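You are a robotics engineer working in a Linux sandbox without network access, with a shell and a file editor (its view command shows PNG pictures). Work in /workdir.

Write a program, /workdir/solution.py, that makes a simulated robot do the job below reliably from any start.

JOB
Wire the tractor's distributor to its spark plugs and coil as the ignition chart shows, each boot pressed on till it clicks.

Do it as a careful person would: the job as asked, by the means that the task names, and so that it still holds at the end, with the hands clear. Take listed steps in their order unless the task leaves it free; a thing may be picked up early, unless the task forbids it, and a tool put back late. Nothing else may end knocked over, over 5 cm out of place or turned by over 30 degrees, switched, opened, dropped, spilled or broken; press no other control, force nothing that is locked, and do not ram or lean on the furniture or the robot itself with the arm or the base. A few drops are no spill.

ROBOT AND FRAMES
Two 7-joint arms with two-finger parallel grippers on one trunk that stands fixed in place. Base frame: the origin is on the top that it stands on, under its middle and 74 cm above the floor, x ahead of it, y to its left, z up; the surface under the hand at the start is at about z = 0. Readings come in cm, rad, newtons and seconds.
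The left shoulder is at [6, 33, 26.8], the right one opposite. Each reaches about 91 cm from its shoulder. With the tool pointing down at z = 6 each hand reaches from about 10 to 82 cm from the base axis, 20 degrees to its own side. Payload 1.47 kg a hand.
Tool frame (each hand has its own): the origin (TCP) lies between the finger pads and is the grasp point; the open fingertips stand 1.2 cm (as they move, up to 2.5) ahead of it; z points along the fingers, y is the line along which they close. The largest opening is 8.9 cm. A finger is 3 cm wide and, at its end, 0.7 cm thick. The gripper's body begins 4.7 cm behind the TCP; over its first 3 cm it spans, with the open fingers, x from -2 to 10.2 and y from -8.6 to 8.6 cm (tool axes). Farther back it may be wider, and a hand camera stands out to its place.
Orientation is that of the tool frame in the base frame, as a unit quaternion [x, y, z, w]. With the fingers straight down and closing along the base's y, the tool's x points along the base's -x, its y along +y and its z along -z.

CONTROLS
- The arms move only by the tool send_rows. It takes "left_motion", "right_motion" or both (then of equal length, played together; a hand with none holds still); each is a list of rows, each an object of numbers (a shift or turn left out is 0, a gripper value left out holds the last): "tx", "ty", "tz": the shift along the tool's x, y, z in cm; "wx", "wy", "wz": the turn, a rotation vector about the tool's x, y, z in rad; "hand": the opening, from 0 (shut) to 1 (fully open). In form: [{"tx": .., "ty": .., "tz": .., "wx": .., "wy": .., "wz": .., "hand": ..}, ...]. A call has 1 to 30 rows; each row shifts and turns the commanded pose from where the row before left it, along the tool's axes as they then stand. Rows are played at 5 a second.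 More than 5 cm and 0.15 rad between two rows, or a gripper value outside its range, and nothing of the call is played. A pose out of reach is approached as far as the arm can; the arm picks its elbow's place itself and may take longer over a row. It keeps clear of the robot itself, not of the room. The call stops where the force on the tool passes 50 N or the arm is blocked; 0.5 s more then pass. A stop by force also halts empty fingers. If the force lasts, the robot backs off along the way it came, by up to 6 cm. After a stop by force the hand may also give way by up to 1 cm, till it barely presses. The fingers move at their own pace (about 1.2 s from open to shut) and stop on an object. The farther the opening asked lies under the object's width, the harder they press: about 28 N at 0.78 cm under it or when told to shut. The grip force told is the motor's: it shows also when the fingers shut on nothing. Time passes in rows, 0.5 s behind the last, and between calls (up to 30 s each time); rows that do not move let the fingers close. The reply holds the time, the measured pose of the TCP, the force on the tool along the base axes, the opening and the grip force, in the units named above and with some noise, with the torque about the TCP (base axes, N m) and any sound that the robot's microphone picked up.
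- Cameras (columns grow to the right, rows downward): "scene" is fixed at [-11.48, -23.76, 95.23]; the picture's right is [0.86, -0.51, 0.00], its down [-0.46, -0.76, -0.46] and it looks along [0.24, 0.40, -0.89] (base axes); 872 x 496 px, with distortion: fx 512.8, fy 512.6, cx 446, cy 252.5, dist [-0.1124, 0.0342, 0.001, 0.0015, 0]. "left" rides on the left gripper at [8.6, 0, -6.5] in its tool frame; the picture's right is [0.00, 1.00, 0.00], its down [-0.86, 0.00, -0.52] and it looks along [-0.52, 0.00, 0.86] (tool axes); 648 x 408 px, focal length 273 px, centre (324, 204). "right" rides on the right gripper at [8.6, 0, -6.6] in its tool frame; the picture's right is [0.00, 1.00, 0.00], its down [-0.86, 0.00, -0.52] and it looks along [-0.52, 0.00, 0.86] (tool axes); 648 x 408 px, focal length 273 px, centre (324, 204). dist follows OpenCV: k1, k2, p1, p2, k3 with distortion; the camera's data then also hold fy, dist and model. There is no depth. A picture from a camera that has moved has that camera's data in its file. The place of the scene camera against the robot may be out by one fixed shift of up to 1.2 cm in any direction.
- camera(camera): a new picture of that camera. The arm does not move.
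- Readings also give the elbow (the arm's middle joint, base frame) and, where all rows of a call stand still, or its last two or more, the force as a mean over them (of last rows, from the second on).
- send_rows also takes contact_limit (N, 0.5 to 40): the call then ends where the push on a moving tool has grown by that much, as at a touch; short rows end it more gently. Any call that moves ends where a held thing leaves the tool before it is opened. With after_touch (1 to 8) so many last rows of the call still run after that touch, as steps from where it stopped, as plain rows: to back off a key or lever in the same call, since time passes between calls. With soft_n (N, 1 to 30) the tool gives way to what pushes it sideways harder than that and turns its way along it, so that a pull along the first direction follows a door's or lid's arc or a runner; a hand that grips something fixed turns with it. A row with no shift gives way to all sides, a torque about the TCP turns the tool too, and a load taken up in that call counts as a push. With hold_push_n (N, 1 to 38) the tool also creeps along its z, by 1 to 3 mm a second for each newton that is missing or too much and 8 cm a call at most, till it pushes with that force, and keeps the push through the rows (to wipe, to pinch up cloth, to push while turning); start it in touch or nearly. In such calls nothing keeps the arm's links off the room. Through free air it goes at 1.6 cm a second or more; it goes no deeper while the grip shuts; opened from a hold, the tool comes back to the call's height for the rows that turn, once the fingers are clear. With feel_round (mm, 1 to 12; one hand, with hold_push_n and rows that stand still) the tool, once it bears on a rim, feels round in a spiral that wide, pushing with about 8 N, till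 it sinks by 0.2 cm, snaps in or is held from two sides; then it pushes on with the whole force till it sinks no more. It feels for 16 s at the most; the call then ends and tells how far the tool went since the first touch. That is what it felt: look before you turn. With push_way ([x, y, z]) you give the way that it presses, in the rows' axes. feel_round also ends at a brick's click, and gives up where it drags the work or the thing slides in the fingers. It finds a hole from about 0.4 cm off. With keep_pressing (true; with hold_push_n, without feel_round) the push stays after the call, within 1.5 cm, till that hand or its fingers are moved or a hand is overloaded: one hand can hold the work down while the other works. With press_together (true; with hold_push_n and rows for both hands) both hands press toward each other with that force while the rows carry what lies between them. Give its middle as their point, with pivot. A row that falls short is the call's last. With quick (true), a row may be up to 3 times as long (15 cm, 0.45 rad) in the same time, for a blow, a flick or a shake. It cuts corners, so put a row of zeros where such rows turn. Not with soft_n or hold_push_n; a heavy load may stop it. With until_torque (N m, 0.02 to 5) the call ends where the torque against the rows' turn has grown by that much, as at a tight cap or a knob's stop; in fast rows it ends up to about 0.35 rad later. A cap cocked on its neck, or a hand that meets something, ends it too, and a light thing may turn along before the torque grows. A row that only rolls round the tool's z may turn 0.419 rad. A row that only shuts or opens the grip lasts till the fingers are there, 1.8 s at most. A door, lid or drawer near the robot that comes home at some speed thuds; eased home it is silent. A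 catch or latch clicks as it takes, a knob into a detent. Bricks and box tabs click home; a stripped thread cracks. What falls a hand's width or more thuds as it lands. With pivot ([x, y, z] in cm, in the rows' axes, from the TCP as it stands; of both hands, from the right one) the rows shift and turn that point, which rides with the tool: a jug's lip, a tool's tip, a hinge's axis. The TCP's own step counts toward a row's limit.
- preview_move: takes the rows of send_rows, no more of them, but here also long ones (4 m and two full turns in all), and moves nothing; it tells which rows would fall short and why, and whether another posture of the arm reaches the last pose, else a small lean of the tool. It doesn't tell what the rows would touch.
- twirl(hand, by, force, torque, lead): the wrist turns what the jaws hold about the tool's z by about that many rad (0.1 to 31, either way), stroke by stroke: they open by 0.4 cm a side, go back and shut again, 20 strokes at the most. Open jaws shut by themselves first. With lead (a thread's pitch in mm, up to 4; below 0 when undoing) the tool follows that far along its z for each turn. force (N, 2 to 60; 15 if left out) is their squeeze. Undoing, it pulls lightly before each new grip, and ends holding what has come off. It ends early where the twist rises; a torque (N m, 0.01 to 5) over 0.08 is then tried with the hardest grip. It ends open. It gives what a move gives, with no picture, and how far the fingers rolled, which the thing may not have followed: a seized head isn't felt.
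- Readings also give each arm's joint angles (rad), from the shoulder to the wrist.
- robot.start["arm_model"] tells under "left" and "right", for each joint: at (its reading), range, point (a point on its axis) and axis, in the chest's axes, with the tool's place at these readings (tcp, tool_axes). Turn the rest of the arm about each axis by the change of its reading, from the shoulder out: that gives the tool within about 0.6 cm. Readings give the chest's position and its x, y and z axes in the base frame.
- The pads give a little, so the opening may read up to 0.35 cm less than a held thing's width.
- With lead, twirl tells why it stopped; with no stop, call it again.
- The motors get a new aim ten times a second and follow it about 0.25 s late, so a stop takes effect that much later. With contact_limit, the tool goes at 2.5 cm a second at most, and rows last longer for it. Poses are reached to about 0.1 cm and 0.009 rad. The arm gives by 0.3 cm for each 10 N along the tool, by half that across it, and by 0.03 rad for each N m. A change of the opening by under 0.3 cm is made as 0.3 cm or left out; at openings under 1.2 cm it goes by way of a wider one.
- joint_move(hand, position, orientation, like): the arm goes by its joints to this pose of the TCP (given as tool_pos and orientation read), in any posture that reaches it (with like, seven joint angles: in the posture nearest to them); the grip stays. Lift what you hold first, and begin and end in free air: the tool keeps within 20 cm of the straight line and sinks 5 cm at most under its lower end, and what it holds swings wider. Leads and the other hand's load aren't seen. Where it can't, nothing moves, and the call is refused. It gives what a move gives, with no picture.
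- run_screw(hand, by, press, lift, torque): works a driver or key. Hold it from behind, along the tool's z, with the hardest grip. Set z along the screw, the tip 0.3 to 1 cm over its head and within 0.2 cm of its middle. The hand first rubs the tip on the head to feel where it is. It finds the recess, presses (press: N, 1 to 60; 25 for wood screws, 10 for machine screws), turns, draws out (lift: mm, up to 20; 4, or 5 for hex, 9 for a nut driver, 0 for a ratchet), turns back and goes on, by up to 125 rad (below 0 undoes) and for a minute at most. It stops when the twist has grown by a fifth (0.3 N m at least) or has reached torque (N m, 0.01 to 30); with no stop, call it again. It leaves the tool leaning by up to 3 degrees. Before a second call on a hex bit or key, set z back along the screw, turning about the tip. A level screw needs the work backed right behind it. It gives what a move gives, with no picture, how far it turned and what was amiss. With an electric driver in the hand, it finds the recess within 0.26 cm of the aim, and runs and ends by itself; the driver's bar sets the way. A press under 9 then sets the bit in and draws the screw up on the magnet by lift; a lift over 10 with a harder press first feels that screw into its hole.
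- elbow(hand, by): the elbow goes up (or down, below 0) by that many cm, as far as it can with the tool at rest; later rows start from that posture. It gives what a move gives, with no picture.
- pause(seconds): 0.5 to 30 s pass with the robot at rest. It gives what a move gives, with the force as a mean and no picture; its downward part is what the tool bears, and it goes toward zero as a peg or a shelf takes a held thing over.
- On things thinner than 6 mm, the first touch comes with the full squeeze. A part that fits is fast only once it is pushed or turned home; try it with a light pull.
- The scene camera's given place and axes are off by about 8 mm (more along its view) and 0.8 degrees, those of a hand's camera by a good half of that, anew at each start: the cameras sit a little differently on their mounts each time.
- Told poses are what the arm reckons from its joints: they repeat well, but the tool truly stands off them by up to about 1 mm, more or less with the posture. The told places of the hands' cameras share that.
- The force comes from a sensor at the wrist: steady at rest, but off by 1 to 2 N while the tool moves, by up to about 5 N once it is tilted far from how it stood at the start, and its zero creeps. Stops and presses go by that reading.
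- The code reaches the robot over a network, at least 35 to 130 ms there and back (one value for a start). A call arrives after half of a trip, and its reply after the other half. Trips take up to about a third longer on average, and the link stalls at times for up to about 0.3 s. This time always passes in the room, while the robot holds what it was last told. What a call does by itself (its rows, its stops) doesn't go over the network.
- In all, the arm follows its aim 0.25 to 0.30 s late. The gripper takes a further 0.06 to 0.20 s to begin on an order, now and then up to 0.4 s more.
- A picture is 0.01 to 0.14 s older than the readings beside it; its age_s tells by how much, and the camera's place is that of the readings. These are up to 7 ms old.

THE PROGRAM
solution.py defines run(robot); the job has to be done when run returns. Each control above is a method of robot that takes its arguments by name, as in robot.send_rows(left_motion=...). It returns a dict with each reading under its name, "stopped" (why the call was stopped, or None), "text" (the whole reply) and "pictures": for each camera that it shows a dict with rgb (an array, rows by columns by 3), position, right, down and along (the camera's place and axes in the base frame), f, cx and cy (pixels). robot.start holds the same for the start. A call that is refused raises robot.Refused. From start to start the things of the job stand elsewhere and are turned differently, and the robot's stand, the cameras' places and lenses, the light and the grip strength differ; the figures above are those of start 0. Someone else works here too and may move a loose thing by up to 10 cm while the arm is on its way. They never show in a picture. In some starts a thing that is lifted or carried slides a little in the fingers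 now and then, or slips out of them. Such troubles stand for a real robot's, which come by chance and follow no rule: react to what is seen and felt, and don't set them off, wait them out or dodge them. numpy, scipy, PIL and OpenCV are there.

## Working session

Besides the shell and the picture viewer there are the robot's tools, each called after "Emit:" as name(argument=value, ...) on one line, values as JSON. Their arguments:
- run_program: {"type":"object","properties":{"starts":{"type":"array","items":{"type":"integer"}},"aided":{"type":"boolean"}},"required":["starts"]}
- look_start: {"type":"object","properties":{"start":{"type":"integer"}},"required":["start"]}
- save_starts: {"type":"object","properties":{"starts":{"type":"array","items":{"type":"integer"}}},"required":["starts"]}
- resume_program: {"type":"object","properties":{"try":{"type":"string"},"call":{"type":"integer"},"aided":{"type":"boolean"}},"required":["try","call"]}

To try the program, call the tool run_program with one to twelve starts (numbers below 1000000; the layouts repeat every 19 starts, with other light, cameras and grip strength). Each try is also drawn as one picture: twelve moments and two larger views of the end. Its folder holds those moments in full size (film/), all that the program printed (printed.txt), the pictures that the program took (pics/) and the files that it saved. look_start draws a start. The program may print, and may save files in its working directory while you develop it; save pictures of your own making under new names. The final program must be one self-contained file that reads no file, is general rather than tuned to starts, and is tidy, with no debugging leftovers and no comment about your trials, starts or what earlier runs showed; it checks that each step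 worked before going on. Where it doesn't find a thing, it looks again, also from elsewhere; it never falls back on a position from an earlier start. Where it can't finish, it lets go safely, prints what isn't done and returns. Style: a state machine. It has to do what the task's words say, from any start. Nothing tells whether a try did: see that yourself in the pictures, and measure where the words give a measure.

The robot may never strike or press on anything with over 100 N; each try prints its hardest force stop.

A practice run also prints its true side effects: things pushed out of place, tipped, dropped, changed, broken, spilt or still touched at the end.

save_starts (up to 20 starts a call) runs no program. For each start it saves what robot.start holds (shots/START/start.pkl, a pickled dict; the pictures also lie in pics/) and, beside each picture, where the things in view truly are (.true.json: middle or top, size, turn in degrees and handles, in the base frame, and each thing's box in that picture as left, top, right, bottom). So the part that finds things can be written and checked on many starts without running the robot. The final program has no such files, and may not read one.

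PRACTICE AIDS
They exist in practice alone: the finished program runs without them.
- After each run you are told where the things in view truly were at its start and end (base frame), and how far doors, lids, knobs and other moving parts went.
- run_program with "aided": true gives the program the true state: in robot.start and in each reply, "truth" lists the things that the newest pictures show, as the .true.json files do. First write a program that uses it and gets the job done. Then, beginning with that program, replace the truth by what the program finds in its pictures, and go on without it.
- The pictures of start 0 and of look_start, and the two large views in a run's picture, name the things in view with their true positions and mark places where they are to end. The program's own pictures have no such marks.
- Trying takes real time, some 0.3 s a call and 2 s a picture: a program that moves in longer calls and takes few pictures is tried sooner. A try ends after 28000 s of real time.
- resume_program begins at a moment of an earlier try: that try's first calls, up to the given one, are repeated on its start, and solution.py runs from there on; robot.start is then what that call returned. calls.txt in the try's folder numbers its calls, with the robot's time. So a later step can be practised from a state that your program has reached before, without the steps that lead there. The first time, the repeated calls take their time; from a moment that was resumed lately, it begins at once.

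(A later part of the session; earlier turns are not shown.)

```bash
cd /workdir; for D in runs/022_*; do echo == $D; grep -v "cost\|via\|^shut\|before\|parked" $D/log.txt | sed -E 's/(PUSH .. OK).*/\1/; s/ +/ /g; s/inhand//; s/yaw //; s/tilt //' | cut -c1-300 | tr '\n' ' ' | cut -c1-1500; echo; done
```

```text
== runs/022_start21
  [-0.52 -0.03 0.79] 0 1   [-0.46 -0.05 0.79] 0 1  PUSH P4 OK   [ 0.58 -0.02 0.79] 180 3   [ 0.53 -0.01 0.79] 181 3  PUSH T4 OK   [-0.38 -0.03 1.17] 1 12   [-0.37 0.06 1.18] 1 13 left path [20.2 15.5 9.2] (65, 0) err 0.51 0.014 SHORT [2.55, 0.64, -2.03, 2.59, -2.47, -0.99, 1.14] [2.3, 8.4, 10.2] 1.77   PUSH P3 OK   [-0.48 -0.02 0.73] 0 7   [-0.47 -0.02 0.78] 1 7  PUSH T3 OK   [-0.52 0.03 0.74] 4 1   [-0.49 0.06 0.81] 3 1  PUSH P2 OK   [0.56 0.04 0.62] 180 6   [ 0.47 -0.01 0.57] 180 6  PUSH T2 OK   [-0.52 0.06 1.21] 1 8   [-0.4 0.03 1.26] 1 11 left path [20.2 33.5 9.2] (65, 0) err 0.45 0.013 SHORT [0.44, -0.51, -0.31, 2.79, 2.92, -0.86, 1.45] [1.0, 7.1, 10.1] 1.8   PUSH P1 FAILED [(1.49, 15.0, ''), (1.1, 14.5, ''), (1.07, 21.7, ''), (1.01, 27.7, ''), (0.93, 34.9, ''), (0.47, 30.1, ''), (0.44, 36.5, ''), (-0.1, 31.2, ''), (-0.16, 38.8, '')]   [-0.5 -0.02 0.77] 1 5   [-0.47 -0.01 0.71] 1 7  PUSH T1 OK   [-0.58 -0.1 0.76] 1 1   [-0.56 0. 0.76] 0 1  PUSH CO OK right hop [26.8 17.1 25.7] dt 3.0 [-1.36, 0.07, 2.34, 2.3, -1.66, -0.11, 0.27] dq 0.21 err 0.04 2.64    [ 0.36 -0.06 1.91] 183 2   [0.36 0.02 1.87] 183 2 right path [ 7. 20. 8.9] (90, -15) err 0.53 0.003 SHORT [0.32, 0.56, 1.3, 2.16, -0.87, 0.71, -2.56] [1.6, -1.9, 9.9] 1.8   PUSH TC FAILED [(1.69, 16.6, ''), (1.67, 22.8, ''), (1.63, 27.2, ''), (1.57, 32.2, ''), (1.21, 30.3, ''), (1.06, 32.9, ''), (0.82, 33.0, ''), (0.3, 28.1, ''), (0.28, 34.9, ''), (0.2, 39.7, '')] 

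== runs/022_start22
  [-0.51 -0.07 0.68] 1 1   [-0.48 -0.05 0.78] 1 1  PUSH P4 OK   [ 0.54 -0.04 0.86] 179 4   [0.52 0.09 0.86] 180 4  PUSH T4 OK   [-0.43 -0.01 0.74] 0 0   [-0.48 0.03 0.73] 0 1  PUSH P3 OK   [-0.44 -0.01 0.73] 0 7   [-0.49 0.02 0.82] 1 7  PUSH T3 FAILED [(1.28, 9.0, ''), (0.82, 5.6, ''), (0.74, 11.2, ''), (0.68, 18.5, ''), (0.65, 26.2, ''), (0.61, 35.3, ''), (0.09, 29.3, ''), (0.06, 38.2, '')]   [-0.54 0.1 0.82] 6 1   [-0.63 0.03 0.73] 6 1  PUSH P2 OK   [0.51 0.01 0.68] 181 1   [0.62 0. 0.79] 181 1  PUSH T2 OK   [-0.54 0. 0.72] 0 1   [-0.52 0. 0.71] -1 0  PUSH P1 OK   [-0.55 0.08 0.81] 1 3   [-0.6 -0.01 0.79] 2 3  PUSH T1 OK   [-0.52 -0.06 0.73] 0 1   [-0.57 -0.09 0.73] 1 1  PUSH CO OK   [ 0.63 -0.1 0.74] 181 1   [0.58 0.05 0.73] 180 1  PUSH TC OK 

== runs/022_start23
  [-0.49 -0.03 0.75] 0 0   [-0.51 -0.04 0.76] 0 0  PUSH P4 OK   [ 0.55 -0. 0.8 ] 180 3   [0.61 0.05 0.77] 181 3  PUSH T4 OK   [-0.51 -0.02 0.74] 0 0   [-0.5 0.02 0.66] 0 0  PUSH P3 OK   [-0.48 0.01 0.78] 0 9   [-0.6 0.05 0.81] 1 9  PUSH T3 FAILED [(1.31, 8.5, ''), (0.91, 6.5, ''), (0.79, 13.3, ''), (0.76, 23.1, ''), (0.74, 28.7, ''), (0.68, 38.4, '')]   [-0.51 0.01 0.81] 6 1   [-0.54 0.04 0.84] 6 1  PUSH P2 OK   [0.57 0.02 0.84] 180 4   [0.66 0. 0.77] 179 3  PUSH T2 OK   [-0.5 -0.02 0.74] 0 1   [-0.54 0.08 0.8 ] -1 1  PUSH P1 OK   [-0.54 0.07 0.66] 1 2   [-0.6 0.07 0.84] 2 3  PUSH T1 OK   [-0.54 0.01 0.75] 0 1   [-0.52 -0.02 0.73] 1 0  PUSH CO OK   [ 0.54 -0.03 0.85] 182 1   [ 0.61 -0.02 0.79] 181 1  PUSH TC OK 

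== runs/022_start25
  [-0.42 -0.03 0.69] 0 1   [-0.43 -0.08 0.75] 1 1  PUSH P4 OK   [ 0.67 -0. 0.78] 180 5   [0.56 0.03 0.81] 181 5  PUSH T4 OK   [-0.46 0. 0.71] 0 1   [-0.49 0.03 0.7 ] -1 1  PUSH P3 OK   [-0.5 0.01 0.83] 0 9   [-0.5 0.02 0.85] 1 8  PUSH T3 FAILED [(1.28, 10.4, ''), (0.89, 9.6, ''), (0.84, 17.3, ''), (0.82, 24.5, ''), (0.78, 34.3, ''), (0.38, 30.7, ''), (0.35, 37.2, ''), (-0.14, 33.2, ''), (-0.18, 41.0, '')]   [-0.43 0.02 0.8 ] 6 1   [-0.4 0.05 0.8 ] 5 0  PUSH P2 OK   [0.64 0.02 0.8 ] 180 4   [0.63 0. 0.84] 179 4  PUSH T2 OK   [-0.54 0.05 0.73] 0 1   [-0.57 -0.07 0.75] -1 1  PUSH P1 OK   [-0.64 0.07 0.8 ] 1 3   [-0.68 0.06 0.75] 2 3  PUSH T1 OK  refused [ 54. -26.4 55.2] it found no way there; nothing moved   [-0.55 -0.01 0.83] 0 0   [-0.54 -0. 0.79] 0 0  PUSH CO OK   [ 0.61 -0.02 0.81] 182 1   [ 0.55 -0.01 0.74] 181 1  PUSH TC OK 

== runs/022_start28
  [-0.46 -0.06 0.74] 0 1   [-0.5 0.01 0.78] 1 1  PUSH P4 OK   [0.58 0.01 0.96] 177 7   [0.58 0.06 0.98] 178 6  PUSH T4 OK   [-0.48 0.05 0.82] 0 1   [-0.49 -0.02 0.78] 0 1  PUSH P3 OK   [-0.6 0.01 0.86] -4 5   [-0.58 -0.04 0.95] -3 5  PUSH T3 OK   [-0.6 0.08 0.82] 6 1   [-0.63 0.05 0.78] 6 1  PUSH P2 OK   [0.57 0. 0.76] 180 3   [0.57 0.03 0.78] 180 3  PUSH T2 OK   [-0.49 -0.03 0.82] 0 0   [-0.54 0.04 0.72] -1 1  PUSH P1 OK   [-0.62 -0.04 0.83] 1 3   [-0.64 0. 0.78] 2 3  PUSH T1 OK   [-0.46 -0.01 0.68] 0 0   [-0.42 -0.01 0.73] 0 0  PUSH CO OK   [ 0.6 -0.11 0.81] 182 3   [0.6 0.06 0.78] 182 2  PUSH TC OK 

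== runs/022_start30
  [-0.47 0.13 0.76] 0 1   [-0.42 0.02 0.84] 0 1  PUSH P4 OK   [0.55 0.08 0.85] 180 5   [0.49 0.01 0.8 ] 181 5  PUSH T4 OK   [-0.42 -0.11 0.72] 0 1   [-0.37 0.07 0.69] 0 1  PUSH P3 OK   [-0.47 -0.01 0.76] -1 10   [-0.55 0.01 0.78] 1 10 left path [ 9.6 22.6 8.9] (70, -25) err 0.45 0.010 SHORT [1.4, -0.91, 0.19, 3.0, -0.03, 1.43, -0.42] [-2.6, -4.5, 6.2] 1.76   PUSH T3 FAILED [(1.31, 9.9, ''), (0.93, 6.5, ''), (0.89, 14.0, ''), (0.85, 24.9, ''), (0.81, 31.7, ''), (0.7, 38.8, '')]   [-0.51 -0.07 0.76] 5 1   [-0.58 0.14 0.75] 4 1  PUSH P2 OK   [0.59 0.04 0.83] 180 2   [0.57 0.05 0.83] 180 3  PUSH T2 OK   [-0.5 -0.16 0.73] 0 1   [-0.51 0.15 0.69] 0 1  PUSH P1 OK   [-0.58 -0.04 0.7 ] 1 2   [-0.68 0.05 0.7 ] 2 2  PUSH T1 OK   [-0.51 -0.01 0.71] 0 1   [-0.41 0. 0.67] 0 1  PUSH CO OK   [0.68 0.11 0.74] 183 1   [0.57 0.01 0.78] 182 1  PUSH TC OK 

== runs/022_start34
  [-0.46 0.06 0.7 ] 0 0   [-0.42 -0.03 0.8 ] 1 0  PUSH P4 OK   [0.55 0.02 0.85] 180 5   [0.61 0.02 0.83] 181 4  PUSH T4 OK right hop [ 46.4 -11.3 28. ] dt 2.9 [0.26, -0.07, 0.26, 1.97, -0.04, 1.23, 1.17] dq 0.20 err 0.15 2.68    [-0.48 0. 0.78] 0 1   [-0.55 -0.02 0.71] -1 1  PUSH P3 OK   [-0.48 0.01 0.66] 0 0   [-0.5 -0.03 0.58] 1 1  PUSH T3 OK   [-0.57 0.06 0.81] 6 0   [-0.52 -0. 0.79] 3 2  PUSH P2 OK   [ 0.62 -0. 0.72] 180 2   [0.58 0.05 0.8 ] 180 2  PUSH T2 OK   [-0.47 -0. 0.69] 0 0   [-0.44 -0.04 0.72] -1 0  PUSH P1 OK   [-0.57 0.06 0.79] 1 2   [-0.62 0.08 0.84] 2 2  PUSH T1 OK   [-0.47 -0.04 0.75] 0 0   [-0.5 -0.01 0.8 ] 0 2  PUSH CO OK   [0.6 0. 0.84] 182 2   [ 0.65 -0.01 0.73] 182 2  PUSH TC OK 

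== runs/022_start37
  [-0.47 0.05 0.7 ] 0 1   [-0.42 0.1 0.72] 0 0  PUSH P4 OK   [0.66 0.12 0.97] 178 6   [0.54 0. 0.94] 179 6  PUSH T4 OK   [-0.42 -0.02 0.73] 0 0   [-0.48 -0. 0.75] 0 0  PUSH P3 OK   [-0.54 -0.06 0.76] 0 8   [-0.45 0.01 0.75] 1 8  PUSH T3 FAILED [(1.23, 8.9, ''), (0.86, 6.5, ''), (0.73, 11.5, ''), (0.69, 19.8, ''), (0.68, 30.2, ''), (0.64, 37.0, ''), (0.09, 30.4, ''), (0.05, 38.8, '')]   [-0.59 0.08 0.68] 6 0   [-0.56 0.01 0.71] 6 0  PUSH P2 OK   [ 0.56 -0.05 0.78] 180 3   [ 0.54 -0.01 0.83] 180 3  PUSH T2 OK   [-0.49 -0.01 0.73] 0 1   [-0.47 -0.02 0.78] 0 1  PUSH P1 OK   [-0.62 0.05 0.71] 1 2   [-0.61 -0. 0.75] 2 2  PUSH T1 OK   [-0.48 0.14 0.74] 0 1   [-0.43 0.12 0.7 ] 0 1  PUSH CO OK   [0.59 0.06 0.72] 183 1   [0.57 0.08 0.77] 182 1  PUSH TC OK 
```

```bash
cd /workdir; ls; ls dev runs; wc -l dev/*.py; cat dev/lib0.py dev/kin.py dev/chain.py
```

```text
dev
pics
runs
shots
solution.py
start0
tri0.py
v
dev:
ba0.py
chain.py
e1.py
e10.py
e11.py
e12.py
e13.py
e14.py
e15.py
e16.py
e17.py
e18.py
e2.py
e3.py
e4.py
e5.py
e6.py
e7.py
e8.py
e9.py
kin.py
len0.py
lib0.py
mk.sh
mont.py
plan.py
prim0.py
prim1.py
vis0.py

runs:
002_start0
003_start0
004_start0
005_start0
006_start0
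006_start16
006_start9
007_start0
008_start0
009_start2
010_start2
011_start2
012_start2
013_start2
014_start2
015_start2
016_start2
017_start2
018_start2
019_start5
020_start2
021_start2
022_start21
022_start22
022_start23
022_start25
022_start28
022_start30
022_start34
022_start37
   59 dev/ba0.py
   60 dev/chain.py
   12 dev/e1.py
   19 dev/e10.py
   19 dev/e11.py
    8 dev/e12.py
   10 dev/e13.py
   12 dev/e14.py
   21 dev/e15.py
   15 dev/e16.py
   12 dev/e17.py
   16 dev/e18.py
   24 dev/e2.py
   25 dev/e3.py
   28 dev/e4.py
    9 dev/e5.py
   21 dev/e6.py
   12 dev/e7.py
   22 dev/e8.py
   17 dev/e9.py
   35 dev/kin.py
   22 dev/len0.py
   61 dev/lib0.py
   14 dev/mont.py
  151 dev/plan.py
   53 dev/prim0.py
   90 dev/prim1.py
   19 dev/vis0.py
  866 total
import math, pickle
import numpy as np
from scipy.spatial.transform import Rotation as Rot

def down(yaw, tilt=0.0):
    return (Rot.from_euler('z', yaw, degrees=True) * Rot.from_euler('y', 180 + tilt, degrees=True)).as_matrix()

class Arm:
    def __init__(s, robot, side):
        s.r, s.side = robot, side
        s.take(robot.start)
    def take(s, rep):
        s.rep = rep
        s.p = np.array(rep[s.side + '_tool_pos'], float)
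        s.R = Rot.from_quat(rep[s.side + '_orientation']).as_matrix()
    def rows(s, p, R, step=4.0, turn=0.13, n=None, p0=None, R0=None):
        p0 = s.p if p0 is None else p0; R0 = s.R if R0 is None else R0
        p = np.array(p, float)
        w = Rot.from_matrix(R0.T @ R).as_rotvec()
        n = n or max(1, math.ceil(np.linalg.norm(p - p0) / step), math.ceil(np.linalg.norm(w) / turn))
        out = []
        for i in range(n):
            Ri = R0 @ Rot.from_rotvec(w * i / n).as_matrix()
            t = Ri.T @ (p - p0) / n
            out.append(dict(tx=t[0], ty=t[1], tz=t[2], wx=w[0] / n, wy=w[1] / n, wz=w[2] / n))
        return [{k: float(v) for k, v in r.items()} for r in out]
    def send(s, rows, **kw):
        for i in range(0, len(rows), 30):
            rep = s.r.send_rows(**{s.side + '_motion': rows[i:i + 30]}, **kw)
            s.take(rep)
            if rep['stopped']:
                print('STOP', rep['stopped']); break
        return rep
    def go(s, p, R=None, hand=None, step=4.0, **kw):
        R = s.R if R is None else R
        rows = s.rows(p, R, step)
        if hand is not None: rows[0]['hand'] = hand
        rep = s.send(rows, **kw)
        print(s.side, 'go', np.round(p, 2), '->', s.p, 'rot err %.3f' % Rot.from_matrix(s.R.T @ R).magnitude(), rep[s.side + '_joint angles'], rep[s.side + '_wrist_force'])
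        return rep
    def jmove(s, p, R, **kw):
        rep = s.r.joint_move(hand=s.side, position=[float(v) for v in p], orientation=[float(v) for v in Rot.from_matrix(R).as_quat()], **kw)
        s.take(rep)
        print(s.side, 'jmove', np.round(p, 2), '->', s.p, rep[s.side + '_joint angles'], rep['stopped'])
        return rep
    def preview(s, *poses):
        rows = []; p0, R0 = s.p, s.R
        for p, R in poses:
            rows += s.rows(p, R, n=1, p0=p0, R0=R0); p0, R0 = np.array(p, float), R
        return s.r.preview_move(**{s.side + '_motion': rows})
    def pic(s):
        return s.r.camera(camera=s.side)['pictures'][s.side]
_LOG = open('log.txt', 'w')
_print = print
def print(*a, **k):
    _print(*a, file=_LOG); _LOG.flush()
def boots(rep, f=lambda c: True):
    return [(t['centre'], t.get('yaw'), t.get('tilt')) for t in rep.get('truth', []) if 'boot' in t['name'] and f(t['centre'])]
def st(A, rep, tag=''):
    s = A.side
    print(tag, rep['time'], rep[s + '_tool_pos'], 'F', rep[s + '_wrist_force'], 'w', rep[s + '_width'], rep['stopped'] or '', [l for l in rep['text'].split('\n') if not l.startswith(('left_', 'right_', 'chest', 'time', 'right joints', 'left joints', 'truth', 'head'))] or '', {k: v for k, v in rep.items() if not k.startswith(('left', 'right', 'chest', 'time', 'truth', 'text', 'pictures', 'stopped', 'head'))} or '')
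def rodrigues(a, t):
    K = np.array([[0, -a[2], a[1]], [a[2], 0, -a[0]], [-a[1], a[0], 0]])
    return np.eye(3) + math.sin(t) * K + (1 - math.cos(t)) * K @ K
class Kin:
    def __init__(s, start, side):
        m = start['arm_model'][side]
        s.q0 = np.array(m['at']); s.rng = np.array(m['range'])
        c = np.array([0, 0, 26.8])
        s.pt = np.array(m['point']) + c
        s.ax = np.array(m['axis']); s.ax /= np.linalg.norm(s.ax, axis=1)[:, None]
        s.tcp = np.array(m['tcp']) + c
        s.R0 = Rot.from_matrix(np.array(m['tool_axes']).T).as_matrix()
    def fk(s, q, full=False):
        R = np.eye(3); t = np.zeros(3); pts = []; axs = []
        for i in range(7):
            pts.append(R @ s.pt[i] + t); axs.append(R @ s.ax[i])
            Ri = rodrigues(s.ax[i], q[i] - s.q0[i])
            t = t + R @ (s.pt[i] - Ri @ s.pt[i]); R = R @ Ri
        if full: return R @ s.tcp + t, R @ s.R0, np.array(pts), np.array(axs)
        return R @ s.tcp + t, R @ s.R0
    def ik(s, p, R, j3=0.0):
        w = p - R[:, 2] * 15 - s.pt[0]
        az = math.atan2(w[1], w[0]); psi = math.atan2(R[1, 1], R[0, 1]) - math.pi / 2
        q = np.array([-az, -0.4, j3, 2.4, 0, 1.1, (az - psi) % (2 * math.pi) - math.pi])
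        free = [0, 1, 3, 4, 5, 6]
        for _ in range(40):
            p1, R1, pts, axs = s.fk(q, True)
            e = np.r_[p - p1, 20 * Rot.from_matrix(R @ R1.T).as_rotvec()]
            if np.linalg.norm(e) < 0.01: break
            J = np.c_[np.cross(axs, p1 - pts), 20 * axs].T[:, free]
            d = np.linalg.solve(J.T @ J + np.eye(6), J.T @ e)
            q[free] += d * min(1, 0.4 / np.abs(d).max())
        else: return None
        q[[0, 4, 6]] = (q[[0, 4, 6]] + math.pi) % (2 * math.pi) - math.pi
        return q
LINK_BALLS = np.array([[0, 0, -1.5, -7, 5], [0, 0, -1.5, 0, 5.2], [1, 0, 8, 0, 5], [1, 0, 7.5, 7, 5], [1, 0, 0, 16, 4.8],
                       [3, 0, 1, 0, 5], [3, 0, -6, 0, 5], [4, 0, 0, -25, 4.6], [4, 0, 0, -17, 4.3], [4, 0, -5, -8, 4], [4, 0, -6, 0, 4], [4, 0, 1, 0, 4.3]])
def rot(axis, t):
    """Rotation matrices about x, y or z for an angle or an array of angles (rad)."""
    return Rot.from_rotvec(np.asarray(t, float)[..., None] * np.eye(3)['xyz'.index(axis)]).as_matrix()
def wrap(a):
    return (a + np.pi) % (2 * np.pi) - np.pi
def unit(v):
    return v / np.linalg.norm(v, axis=-1, keepdims=True)
class Chain:
    def __init__(s, start, side):
        m = start['arm_model'][side]
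        pts = np.array(m['point'] + [m['tcp']]) + start['chest position']
        axes = np.array(m['axis'])
        for i, q in enumerate(m['at']):
            back = Rot.from_rotvec(-q * unit(axes[i]))
            pts[i + 1:] = pts[i] + back.apply(pts[i + 1:] - pts[i])
            axes[i:] = back.apply(axes[i:])
        s.sign = np.sign(axes.sum(1)); s.range = np.array(m['range'])
        s.shoulder = pts[0]
        s.upper, s.fore, s.wrist = (np.diff(pts[[0, 3, 4, 7]], axis=0) * [1, 0, 1])
    def frames(s, q):
        t = np.atleast_2d(q) * s.sign
        R3 = rot('z', t[:, 0]) @ rot('y', t[:, 1]) @ rot('z', t[:, 2])
        R4 = R3 @ rot('y', t[:, 3])
        R6 = R4 @ rot('z', t[:, 4]) @ rot('y', t[:, 5])
        elbow = s.shoulder + R3 @ s.upper
        wrist = elbow + R4 @ s.fore
        return elbow, wrist, R4[:, :, 2], wrist + R6 @ s.wrist, R6 @ rot('z', t[:, 6] + np.pi)
    def balls(s, q):
        """Spheres round the links: centres (n, k, 3) in the order of LINK_BALLS."""
        t = np.atleast_2d(q) * s.sign
        R, origin, out = np.eye(3), s.shoulder, []
        for joint, axis in enumerate('zyzyz'):
            if joint in (3, 4):
                origin = origin + R @ (s.upper if joint == 3 else s.fore)
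            R = R @ rot(axis, t[:, joint])
            out += [origin + R @ (b[1:4] * [1, s.sign[0], 1]) for b in LINK_BALLS if b[0] == joint]
        return np.stack(out, 1)
    def postures(s, p, R, margin=0.05):
        t7 = np.tile(np.radians(np.arange(-179.5, 180, 1.0)), 2); side = np.repeat([1, -1], len(t7) // 2)
        R6 = R @ rot('z', np.pi - t7)
        d = p - R6 @ s.wrist - s.shoulder
        a, b = np.linalg.norm(s.upper), np.linalg.norm(s.fore)
        with np.errstate(invalid='ignore', divide='ignore'):
            t4 = np.arccos(((d ** 2).sum(1) - a * a - b * b) / (2 * a * b)) + math.atan2(s.upper[0], s.upper[2]) - math.atan2(s.fore[0], s.fore[2])
            D = s.upper + rot('y', np.nan_to_num(t4)) @ s.fore
            lean = np.arctan2(D[:, 0], D[:, 2]); d = unit(d)
            c = (R6[:, :, 1] * d).sum(1); m = R6[:, :, 1] - c[:, None] * d
            k = -c / np.tan(t4 - lean) / np.linalg.norm(m, axis=1)
            e = k[:, None] * unit(m) + (side * np.sqrt(1 - k * k))[:, None] * np.cross(d, unit(m))
        ok = np.isfinite(e).all(1)
        if not ok.any(): return np.zeros((0, 7))
        R3 = np.stack([e, np.cross(d, e), d], 2)[ok] @ rot('y', -lean[ok])
        R56 = (R3 @ rot('y', t4[ok])).transpose(0, 2, 1) @ R6[ok]
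        t1 = np.arctan2(R3[:, 1, 2], R3[:, 0, 2]); t2 = np.arccos(np.clip(R3[:, 2, 2], -1, 1)); t3 = np.arctan2(R3[:, 2, 1], -R3[:, 2, 0])
        t = np.c_[t1, t2, t3, t4[ok], np.arctan2(-R56[:, 0, 1], R56[:, 1, 1]), np.arctan2(-R56[:, 2, 0], R56[:, 2, 2]), t7[ok]]
        t = np.r_[t, t * [1, -1, 1, 1, 1, 1, 1] + [np.pi, 0, np.pi, 0, 0, 0, 0]]
        q = wrap(t * s.sign); q[:, 3] %= 2 * np.pi
        return q[((q > s.range[:, 0] + margin) & (q < s.range[:, 1] - margin)).all(1)]
```

```bash
cd /workdir; cat dev/plan.py dev/prim1.py dev/e18.py
```

```text
HAND_BALLS = np.array([[0, 0, -25, 4.5], [0, 0, -18.5, 4.2], [0, 2.5, -11.5, 3.8], [0, -2.5, -11.5, 3.8], [0, 4.2, -5, 2.3], [0, -4.2, -5, 2.3], [-3.6, 0, -9.5, 2.2],
                       [0, 0, -0.5, 2.8], [9.3, 0, -6.5, 2.2], [6, 0, -10.5, 1.5]])
ARM_RADII = np.array([7, 7, 5.5, 5.5, 5.5, 6])
def hand_balls(p, R):
    return p[..., None, :] + HAND_BALLS[:, :3] @ np.swapaxes(R, -1, -2)
def balls(C, q):
    elbow, wrist, fore, p, R = C.frames(q)
    arm = np.stack([0.4 * C.shoulder + 0.6 * elbow, elbow, wrist - 24 * fore, wrist - 16 * fore, wrist - 8 * fore, wrist], 1)
    return arm, hand_balls(p, R)
def post_gap(c, xy, radius, top):
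    return np.hypot(np.maximum(np.linalg.norm(c[..., :2] - xy, axis=-1) - radius, 0), np.maximum(c[..., 2] - top, 0))
def box_gap(c, lo, hi):
    return np.linalg.norm(np.maximum(np.maximum(lo - c, c - hi), 0), axis=-1)
class Room:
    def __init__(s): s.chart = None; s.hands = {}
    def gap(s, c):
        g = np.minimum(post_gap(c, (0, 0), 1.8, 120), box_gap(c, np.array([-10, -2.3, 0]), np.array([7, 2.3, 10.2])))
        return g
    def arm_gap(s, C, q, floor=None):
        arm = C.balls(q); hand = hand_balls(*C.frames(q)[3:]); r = LINK_BALLS[:, 4]; h = HAND_BALLS[:, 3]
        g = np.minimum((np.minimum(s.gap(arm), arm[..., 2] - 15) - r)[:, 4:].min(1), (s.gap(hand) - h).min(1))
        for y in (33, -33):
            col = post_gap(hand, (6, y), 4.6, 17)
            g = np.minimum(g, (col - h).min(1) - 1.5)
        far = np.concatenate([hand, arm[:, -3:]], 1)
        g = np.minimum(g, (np.linalg.norm(far[:, :, None] - arm[:, None, :5], axis=3) - np.r_[h, r[-3:]][:, None] - r[:5]).min((1, 2)) - 1.5)
        for H in s.hands.values():
            if H.C is not C:
                o = np.r_[H.C.balls(H.q)[0], hand_balls(*H.C.frames(H.q)[3:])[0]]; ro = np.r_[r, h]
                mine = np.concatenate([arm[:, 5:], hand], 1)
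                g = np.minimum(g, (np.linalg.norm(mine[:, :, None] - o, axis=3) - np.r_[r[5:], h][:, None] - ro).min((1, 2)) - 1.5)
        if floor: g = np.minimum(g, np.minimum(hand[..., 2] - floor - h, 72 - hand[..., 2]).min(1)); g = np.minimum(g, (hand[..., 0] + 25).min(1))
        return g
def posture_cost(C, room, q):
    slack = np.minimum(q - C.range[:, 0], C.range[:, 1] - q)
    gap = room.arm_gap(C, q)
    elbow = C.frames(q)[0]
    return (np.maximum(0.25 - slack, 0) ** 2).sum(1) * 20 + np.maximum(3.5 - gap, 0) ** 2 * 0.2 + np.where(gap < 0.3, 1e3, 0) + ((57 - elbow[:, 2]) / 20) ** 2 + (np.maximum(0.25 - np.abs(q[:, 5]), 0) * 4) ** 2
def thread(C, room, poses, start=None):
    layers, back = [], []
    total = None
    for p, R in poses:
        q = C.postures(p, R)
        if not len(q): return None, np.inf
        own = posture_cost(C, room, q)
        prev = layers[-1] if layers else (None if start is None else np.atleast_2d(start))
        if prev is None: total = own
        else:
            step = np.abs(q[:, None] - prev[None])
            cost = (step ** 2).sum(2) + np.where(step.max(2) > 1.0, 1e3, 0) + (0 if total is None else total)
            back.append(cost.argmin(1)); total = cost.min(1) + own
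        layers.append(q)
    i = total.argmin(); path = [layers[-1][i]]
    for q, b in zip(layers[-2::-1], back[::-1]):
        i = b[i]; path.append(q[i])
    return np.array(path[::-1]), total.min()
def spline(way, step=7.0, turn=25.0):
    out = [way[0]]
    for a, b in zip(way, way[1:]):
        a, b = np.array(a, float), np.array(b, float)
        n = max(1, math.ceil(np.linalg.norm(b[:3] - a[:3]) / step), math.ceil(np.linalg.norm(b[3:] - a[3:]) / turn))
        out += [a + (b - a) * i / n for i in range(1, n + 1)]
    return out
def pose_of(w): return tcp_for(w[:3], w[3], w[4])
ROOM = Room()
class H2(Hand):
    def __init__(s, robot, side):
        super().__init__(robot, side); s.C = Chain(robot.start, side); ROOM.hands[side] = s
    @property
    def q(s): return np.array(s.rep[s.side + '_joint angles'])
    def hop(s, q, pose=None):
        if pose is None: pose = [x[0] for x in s.C.frames(q)[3:]]
        t0 = s.rep['time']
        for k in range(3):
            try:
                rep = s.r.joint_move(hand=s.side, position=[float(v) for v in pose[0]], orientation=[float(v) for v in Rot.from_matrix(pose[1]).as_quat()], like=[float(v) for v in q]); break
            except s.r.Refused as e: print('  refused', np.round(pose[0], 1), e)
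        else:
            if np.linalg.norm(s.p - pose[0]) > 15: raise Short()
            rep = s.send(s.rows(*pose, p0=s.cp, R0=s.cR))
        s.take(rep); s.cp, s.cR = pose
        if rep['stopped'] or rep.get('heard') or np.abs(s.q - q).max() > 0.15: print(s.side, 'hop', np.round(pose[0], 1), 'dt %.1f' % (rep['time'] - t0), np.round(q, 2).tolist(), 'dq %.2f' % np.abs(s.q - q).max(), 'err %.2f' % np.linalg.norm(s.p - pose[0]), rep['stopped'] or '', rep[s.side + '_width'], rep.get('heard', ''))
        if rep['stopped']:
            print(rep['text'][-300:]); s.show('stop'); s.r.pause(seconds=2); s.show('stop'); raise Short()
    def transit(s, q):
        need = min(0.5, *(ROOM.arm_gap(s.C, np.array([s.q, q]), 12.5) - 0.1))
        def free(a, b): return ROOM.arm_gap(s.C, np.linspace(a, b, 3 + int(np.abs(b - a).max() / 0.06)), 12.5).min() >= need
        path = [s.q, q]
        if not free(s.q, q):
            rng = np.random.default_rng(0); trees = [[[s.q]], [[q]]]
            for k in range(1500):
                v = (s.q + q) / 2 + rng.normal(0, 0.3 + k / 500, 7) + (q - s.q) * rng.uniform(-0.5, 0.5); v = np.clip(v, s.C.range[:, 0] + 0.1, s.C.range[:, 1] - 0.2)
                mine, other = trees[k % 2], trees[1 - k % 2]
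                near = min(mine, key=lambda b: np.linalg.norm(b[-1] - v)); d = v - near[-1]; v = near[-1] + d * min(1, 0.8 / np.linalg.norm(d))
                if not free(near[-1], v): continue
                mine.append(near + [v]); meet = min(other, key=lambda b: np.linalg.norm(b[-1] - v))
                if free(v, meet[-1]): path = near + [v] + meet[::-1]; path = path[::-1] if k % 2 else path; break
            else: print('no way'); raise Short()
            print('  via', k, len(path))
        i = 0
        while i < len(path) - 1:
            i = next(j for j in range(len(path) - 1, i, -1) if j == i + 1 or free(path[i], path[j])); s.swing(path[i])
    def swing(s, q):
        p = s.C.frames(np.linspace(s.q, q, 21))[3]
        off = np.linalg.norm(p[:, None] - np.linspace(p[0], p[-1], 21), axis=2).min(1).max()
        if off > 12 or p[:, 2].min() < min(p[0, 2], p[-1, 2]) - 3:
            s.swing((s.q + q) / 2); s.swing(q)
        else: s.hop(q)
    def park(s): s.transit(np.array([-2.8, -0.3, 1.45, 2.1, 0.2, 1.3, 0] if s.side == 'left' else [-0.5, -0.3, 0, 2.0, 0, 1.4, 0]))
    def goto(s, w):
        Q = s.C.postures(*pose_of(w)); c = posture_cost(s.C, ROOM, Q) + 0.1 * ((Q - s.q) ** 2).sum(1)
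        s.transit(Q[c.argmin()]); s.psi, s.tilt = w[3:]
    def prepare(s, way):
        """choose the posture for the whole way and go to its first point"""
        way = spline(way); Q, c = thread(s.C, ROOM, [pose_of(w) for w in way]); print('  plan cost %.1f' % c)
        if c > 900: print(None if Q is None else Q.round(2)); raise Short()
        s.transit(Q[0]); s.psi, s.tilt = way[0][3:]
    def carry(s, way, tail=()):
        g = s.cp + s.cR[:, 2] * 1.2 - [0, 0, 2.6]
        way = spline([(*g, s.psi, s.tilt)] + way)[1:]
        Q, c = thread(s.C, ROOM, [pose_of(w) for w in way + (spline([way[-1]] + list(tail))[1:])], s.q); print('  carry cost %.1f' % c)
        if c > 900: print(None if Q is None else Q.round(2)); raise Short()
        i = -1; P = np.array([pose_of(w)[0] for w in way])
        while i < len(way) - 1:
            a = s.q
            for j in range(len(way) - 1, i, -1):
                line = np.linspace(a, Q[j], 30); tcp = s.C.frames(line)[3]
                if j == i + 1 or (np.linalg.norm(tcp[:, None] - P[i + 1:j], axis=2).min(0).max() < 1.5 and np.abs(line[:, None] - Q[i + 1:j]).max(2).min(0).max() < 0.2): break
            s.hop(Q[j], pose_of(way[j])); i = j
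        s.psi, s.tilt = way[-1][3:]
def T(name, dz, psi, tilt): return (*(np.array(TERM[name]) + [0, 0, dz]), psi, tilt)
def arc(a, b, z, rmin=16.0, c=(6, 33), n=6):
    """waypoints from a to b (x,y,z,psi,tilt) at height z, kept rmin from the column"""
    a, b = np.array(a, float), np.array(b, float); out = []
    aa, ab = [math.atan2(w[1] - c[1], w[0] - c[0]) for w in (a, b)]; ra, rb = [math.dist(w[:2], c) for w in (a, b)]
    for i in range(1, n):
        f = i / n; w = a + (b - a) * f; t = aa + (ab - aa) * f
        chord = ra * rb * math.sin(ab - aa) / (ra * math.sin(t - aa) + rb * math.sin(ab - t)) if abs(ab - aa) < 3 else 0
        r = max(rmin, chord); w[:3] = c[0] + r * math.cos(t), c[1] + r * math.sin(t), z
        out.append(tuple(w))
    return out
def first(H, xy, psi0, tilt, name, psi, mid):
    a = (*xy, 0.8, psi0, tilt); way = mid + [T(name, 4, psi, tilt)]
    H.prepare([(*xy, 12, psi0, tilt), a, (*xy, 3.8, psi0, tilt)] + way + [T(name, 0, psi, tilt)])
    H.pick(xy, psi0, tilt); H.carry(way, [T(name, 0, psi, tilt)]); H.place(name, psi, tilt)
    H.path([(T(name, 9, 0, 0)[:3], psi, tilt)])
def second(H, xy, psi0, toward, tilt, name, psi, mid):
    way = mid + [T(name, 4.5, psi, tilt)]; p = 12 if toward else -12
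    H.prepare([(*xy, 12, psi0, tilt), (*xy, 1, psi0, tilt + p), (*xy, 6, psi0, tilt)] + way + [T(name, 0, psi, tilt)])
    pick2(H, xy, psi0, toward, tilt); H.carry(way, [T(name, 0, psi, tilt)]); H.place(name, psi, tilt)
    H.path([(T(name, 9, 0, 0)[:3], psi, tilt)])
TERM = dict(T1=(4.38, 22.62, 7.7), T3=(9.62, 22.62, 7.7), T4=(9.62, 17.38, 7.7), T2=(4.38, 17.38, 7.7), TC=(7, 20, 7.7), CO=(9, 3, 9.2),
            P1=(20.2, 33.5, 8), P2=(20.2, 24.5, 8), P3=(20.2, 15.5, 8), P4=(20.2, 6.5, 8))
def tcp_for(m, psi, tilt):
    R = down(psi, tilt)
    return np.array(m, float) + [0, 0, 2.6] - R[:, 2] * 1.2, R
class Short(Exception): pass
class Hand(Arm):
    psi = 0.0; tilt = 0.0
    def __init__(s, robot, side):
        super().__init__(robot, side); s.cp, s.cR = s.p, s.R; s.K = Kin(robot.start, side)
    def sync(s): s.cp, s.cR = s.p, s.R
    def jm(s, m, psi, tilt, **kw):
        s.jmove(*tcp_for(m, psi, tilt), **kw); s.psi, s.tilt = psi, tilt; s.sync()
    def path(s, way, step=3.0, hand=None, fine=False, **kw):
        rows = []; p0, R0 = s.cp, s.cR
        for m, psi, tilt in way:
            p1, _ = tcp_for(m, psi, tilt); pa = p0
            n = max(1, math.ceil(np.linalg.norm(p1 - pa) / step), math.ceil(math.hypot(psi - s.psi, tilt - s.tilt) / 7.5))
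            for i in range(1, n + 1):
                f = i / n
                p, R = pa + (p1 - pa) * f, down(s.psi + (psi - s.psi) * f, s.tilt + (tilt - s.tilt) * f)
                rows += s.rows(p, R, n=1, p0=p0, R0=R0); p0, R0 = p, R
            s.psi, s.tilt = psi, tilt
        if hand is not None: rows[0]['hand'] = hand
        rep = s.send(rows, **kw); s.cp, s.cR = p0, R0
        e = np.linalg.norm(s.p - p0), Rot.from_matrix(s.R.T @ R0).magnitude()
        if e[0] > 0.4 or e[1] > 0.04 or rep.get('heard'): print(s.side, 'path', np.round(way[-1][0], 1), way[-1][1:], 'err %.2f %.3f' % e, 'SHORT' if e[0] > 0.4 or e[1] > 0.04 else '', np.round(rep[s.side + '_joint angles'], 2).tolist(), rep[s.side + '_wrist_force'], rep[s.side + '_width'], rep.get('heard', ''))
        if e[0] > 1.2 or e[1] > 0.15: raise Short()
        if fine and e[0] > 0.15:
            s.send(s.rows(p0, R0)); print('  fine', np.round(s.p - p0, 2))
        return True
    def shift(s, d, **kw):
        t = s.cR.T @ np.array(d, float); s.cp = s.cp + d
        return s.send([dict(tx=float(t[0]), ty=float(t[1]), tz=float(t[2]))], **kw)
    def pick(s, xy, psi, tilt, z=0.8):
        m = np.array([*xy, z])
        s.path([(m + [0, 0, 4], psi, tilt)], hand=0.42, fine=True); rep = s.r.camera(camera=s.side)
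        print('  before', [b for b in boots(rep) if math.dist(b[0][:2], xy) < 3])
        s.path([(m, psi, tilt)], step=1.5)
        rep = s.send([dict(hand=0.0)]); st(s, rep, 'shut')
        s.path([(m + [0, 0, 3], psi, tilt)], step=1.0); s.inhand()
    def inhand(s):
        rep = s.r.camera(camera=s.side)
        c = s.p + s.R[:, 2] * 1.2
        b = min(boots(rep), key=lambda b: math.dist(b[0], c), default=None)
        if b: print('  inhand', (down(s.psi, 0).T @ (b[0] - c)).round(2), 'yaw', round((b[1] - s.psi + 90) % 360 - 90), 'tilt', b[2])
        else: print('  inhand none')
    def place(s, name, psi, tilt):
        m = np.array(TERM[name])
        s.path([(m + [0, 0, 3.4], psi, tilt)], fine=True); s.inhand()
        s.path([(m + [0, 0, 1.2], psi, tilt)], step=0.6)
        log = []
        for i in range(14):
            rep = s.shift([0, 0, -0.3]); log.append((round(s.p[2] + s.R[2, 2] * 1.2 - 2.6 - m[2], 2), rep[s.side + '_wrist_force'][2], rep.get('heard', '')))
            if rep.get('heard') or rep[s.side + '_wrist_force'][2] > 38 or rep['stopped']: break
        print('  PUSH', name, 'OK' if rep.get('heard') == 'snap' else 'FAILED', [(float(a), b, c) for a, b, c in log])
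        rep = s.shift([0, 0, 0.7])
        rep = s.send([dict(hand=0.3)])
        s.path([(m + [0, 0, 4.5], psi, tilt)], step=1.5)
    def show(s, tag, scene=True):
        rep = s.r.camera(camera=s.side); b = boots(rep)
        if scene: b += [x for x in boots(s.r.camera(camera='scene')) if x not in b]
        print('##', tag, [b for b in b if b[2] != 0 or abs(b[1]) % 180 > 0.5 or b[0][2] > 3])
def run(robot):
    try: run2(robot)
    except Short: print('short')
def pick2(H, xy, psi_hint, toward, rel, dpsi=0):
    """pick a disturbed parked boot using the truth; returns psi"""
    b = min(boots(H.r.camera(camera=H.side)), key=lambda b: math.dist(b[0][:2], xy)); print('  parked', b)
    if math.dist(b[0][:2], xy) > 3: raise Short()
    o = np.array([math.cos(math.radians(b[1])), math.sin(math.radians(b[1])), 0]); t = math.radians(b[2])
    psi = b[1] + (180 if toward else 0) + dpsi; psi += 360 * round((psi_hint - psi) / 360)
    along = (np.array(b[0][:2]) - xy) @ o[:2]
    if along > 0.47: t = -t
    axis = np.array([0, 0, math.cos(t)]) - o * math.sin(t); out = o * math.cos(t) + [0, 0, math.sin(t)]
    g = np.array(b[0]) - 0.5 * out + 0.75 * axis - [0, 0, 2.6]
    tilt = rel + math.degrees(t) * (1 if toward else -1) * 0.8
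    H.path([(g + [0, 0, 6], psi, tilt)], hand=0.42)
    H.path([(g + [0, 0, 4], psi, tilt)], fine=True); H.path([(g, psi, tilt)], step=1.5)
    rep = H.send([dict(hand=0.0)]); st(H, rep, 'shut')
    H.path([(g + [0, 0, 2.5], psi, tilt)], step=1.0); H.path([(g + [0, 0, 5], psi, rel)]); H.inhand()
    return psi
def park(H):
    q = [-2.7, 0.4, 0, 1.5, 0, 1.24, 0] if H.side == 'left' else [-1.0, -0.3, 0, 2.0, 0, 1.4, 0]
    H.jmove(*H.K.fk(q), like=q); H.sync()
def planar(H, m, psi, tilt):
    p, R = tcp_for(m, psi, tilt); w = p - R[:, 2] * 15
    az = math.atan2(w[1] - (33 if H.side == 'left' else -33), w[0] - 6)
    q7 = (math.radians(psi) - az) % (2 * math.pi) - math.pi
    H.jm(m, psi, tilt, like=[-az, -0.4, 0, 2.4, 0, 1.1, q7])
def run2(robot):
    L, R = H2(robot, 'left'), H2(robot, 'right')
    R.send([dict(hand=0.42)]); L.send([dict(hand=0.42)])
    L.park()
    first(R, (1.5, -10), 0, 0, 'P4', -50, [(6, -11, 9, 0, 0), (13, -5, 13, -20, 0)])
    second(R, (33.5, -10), -10, True, 0, 'T4', -225, [(28, -8, 12, -70, 0), (18, -2, 15, -160, 0)])
    R.park()
    first(L, (1.5, 47), 0, 0, 'P3', 65, arc((1.5, 47, 8, 0, 0), T('P3', 0, 65, 0), 12.5, 21))
    second(L, (33.5, 47), 255, False, -25, 'T3', 70, [(31, 40, 13, 220, -25), (27, 25, 15, 150, -25), (18, 19, 15, 100, -25)])
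    first(L, (1.5, 53), 0, 0, 'P2', 65, arc((1.5, 53, 8, 0, 0), T('P2', 0, 65, 0), 12.5, 21))
    second(L, (33.5, 53), 65, True, 0, 'T2', 130, [(29, 42, 13, 70, 0), (22, 26, 16, 100, 0), (14, 16, 15, 120, 0)])
    first(L, (1.5, 59), 0, 0, 'P1', 65, [(10, 56, 12, 10, 0), (22, 50, 12.5, 30, 0)])
    second(L, (33.5, 59), 230, False, -25, 'T1', 50, [(31, 48, 13, 220, -25), (25, 30, 16, 150, -25), (16, 20, 16, 90, -25)])
    L.park()
    first(R, (1.5, -16), 0, 0, 'CO', -45, [(8, -14, 10, 0, 0), (17, -4, 14, -40, 0), (15, 3, 14, -45, 0)])
    second(R, (33.5, -16), -40, True, -15, 'TC', 90, [(28, -10, 12, -20, -15), (18, 6, 16, 50, -15)])
```

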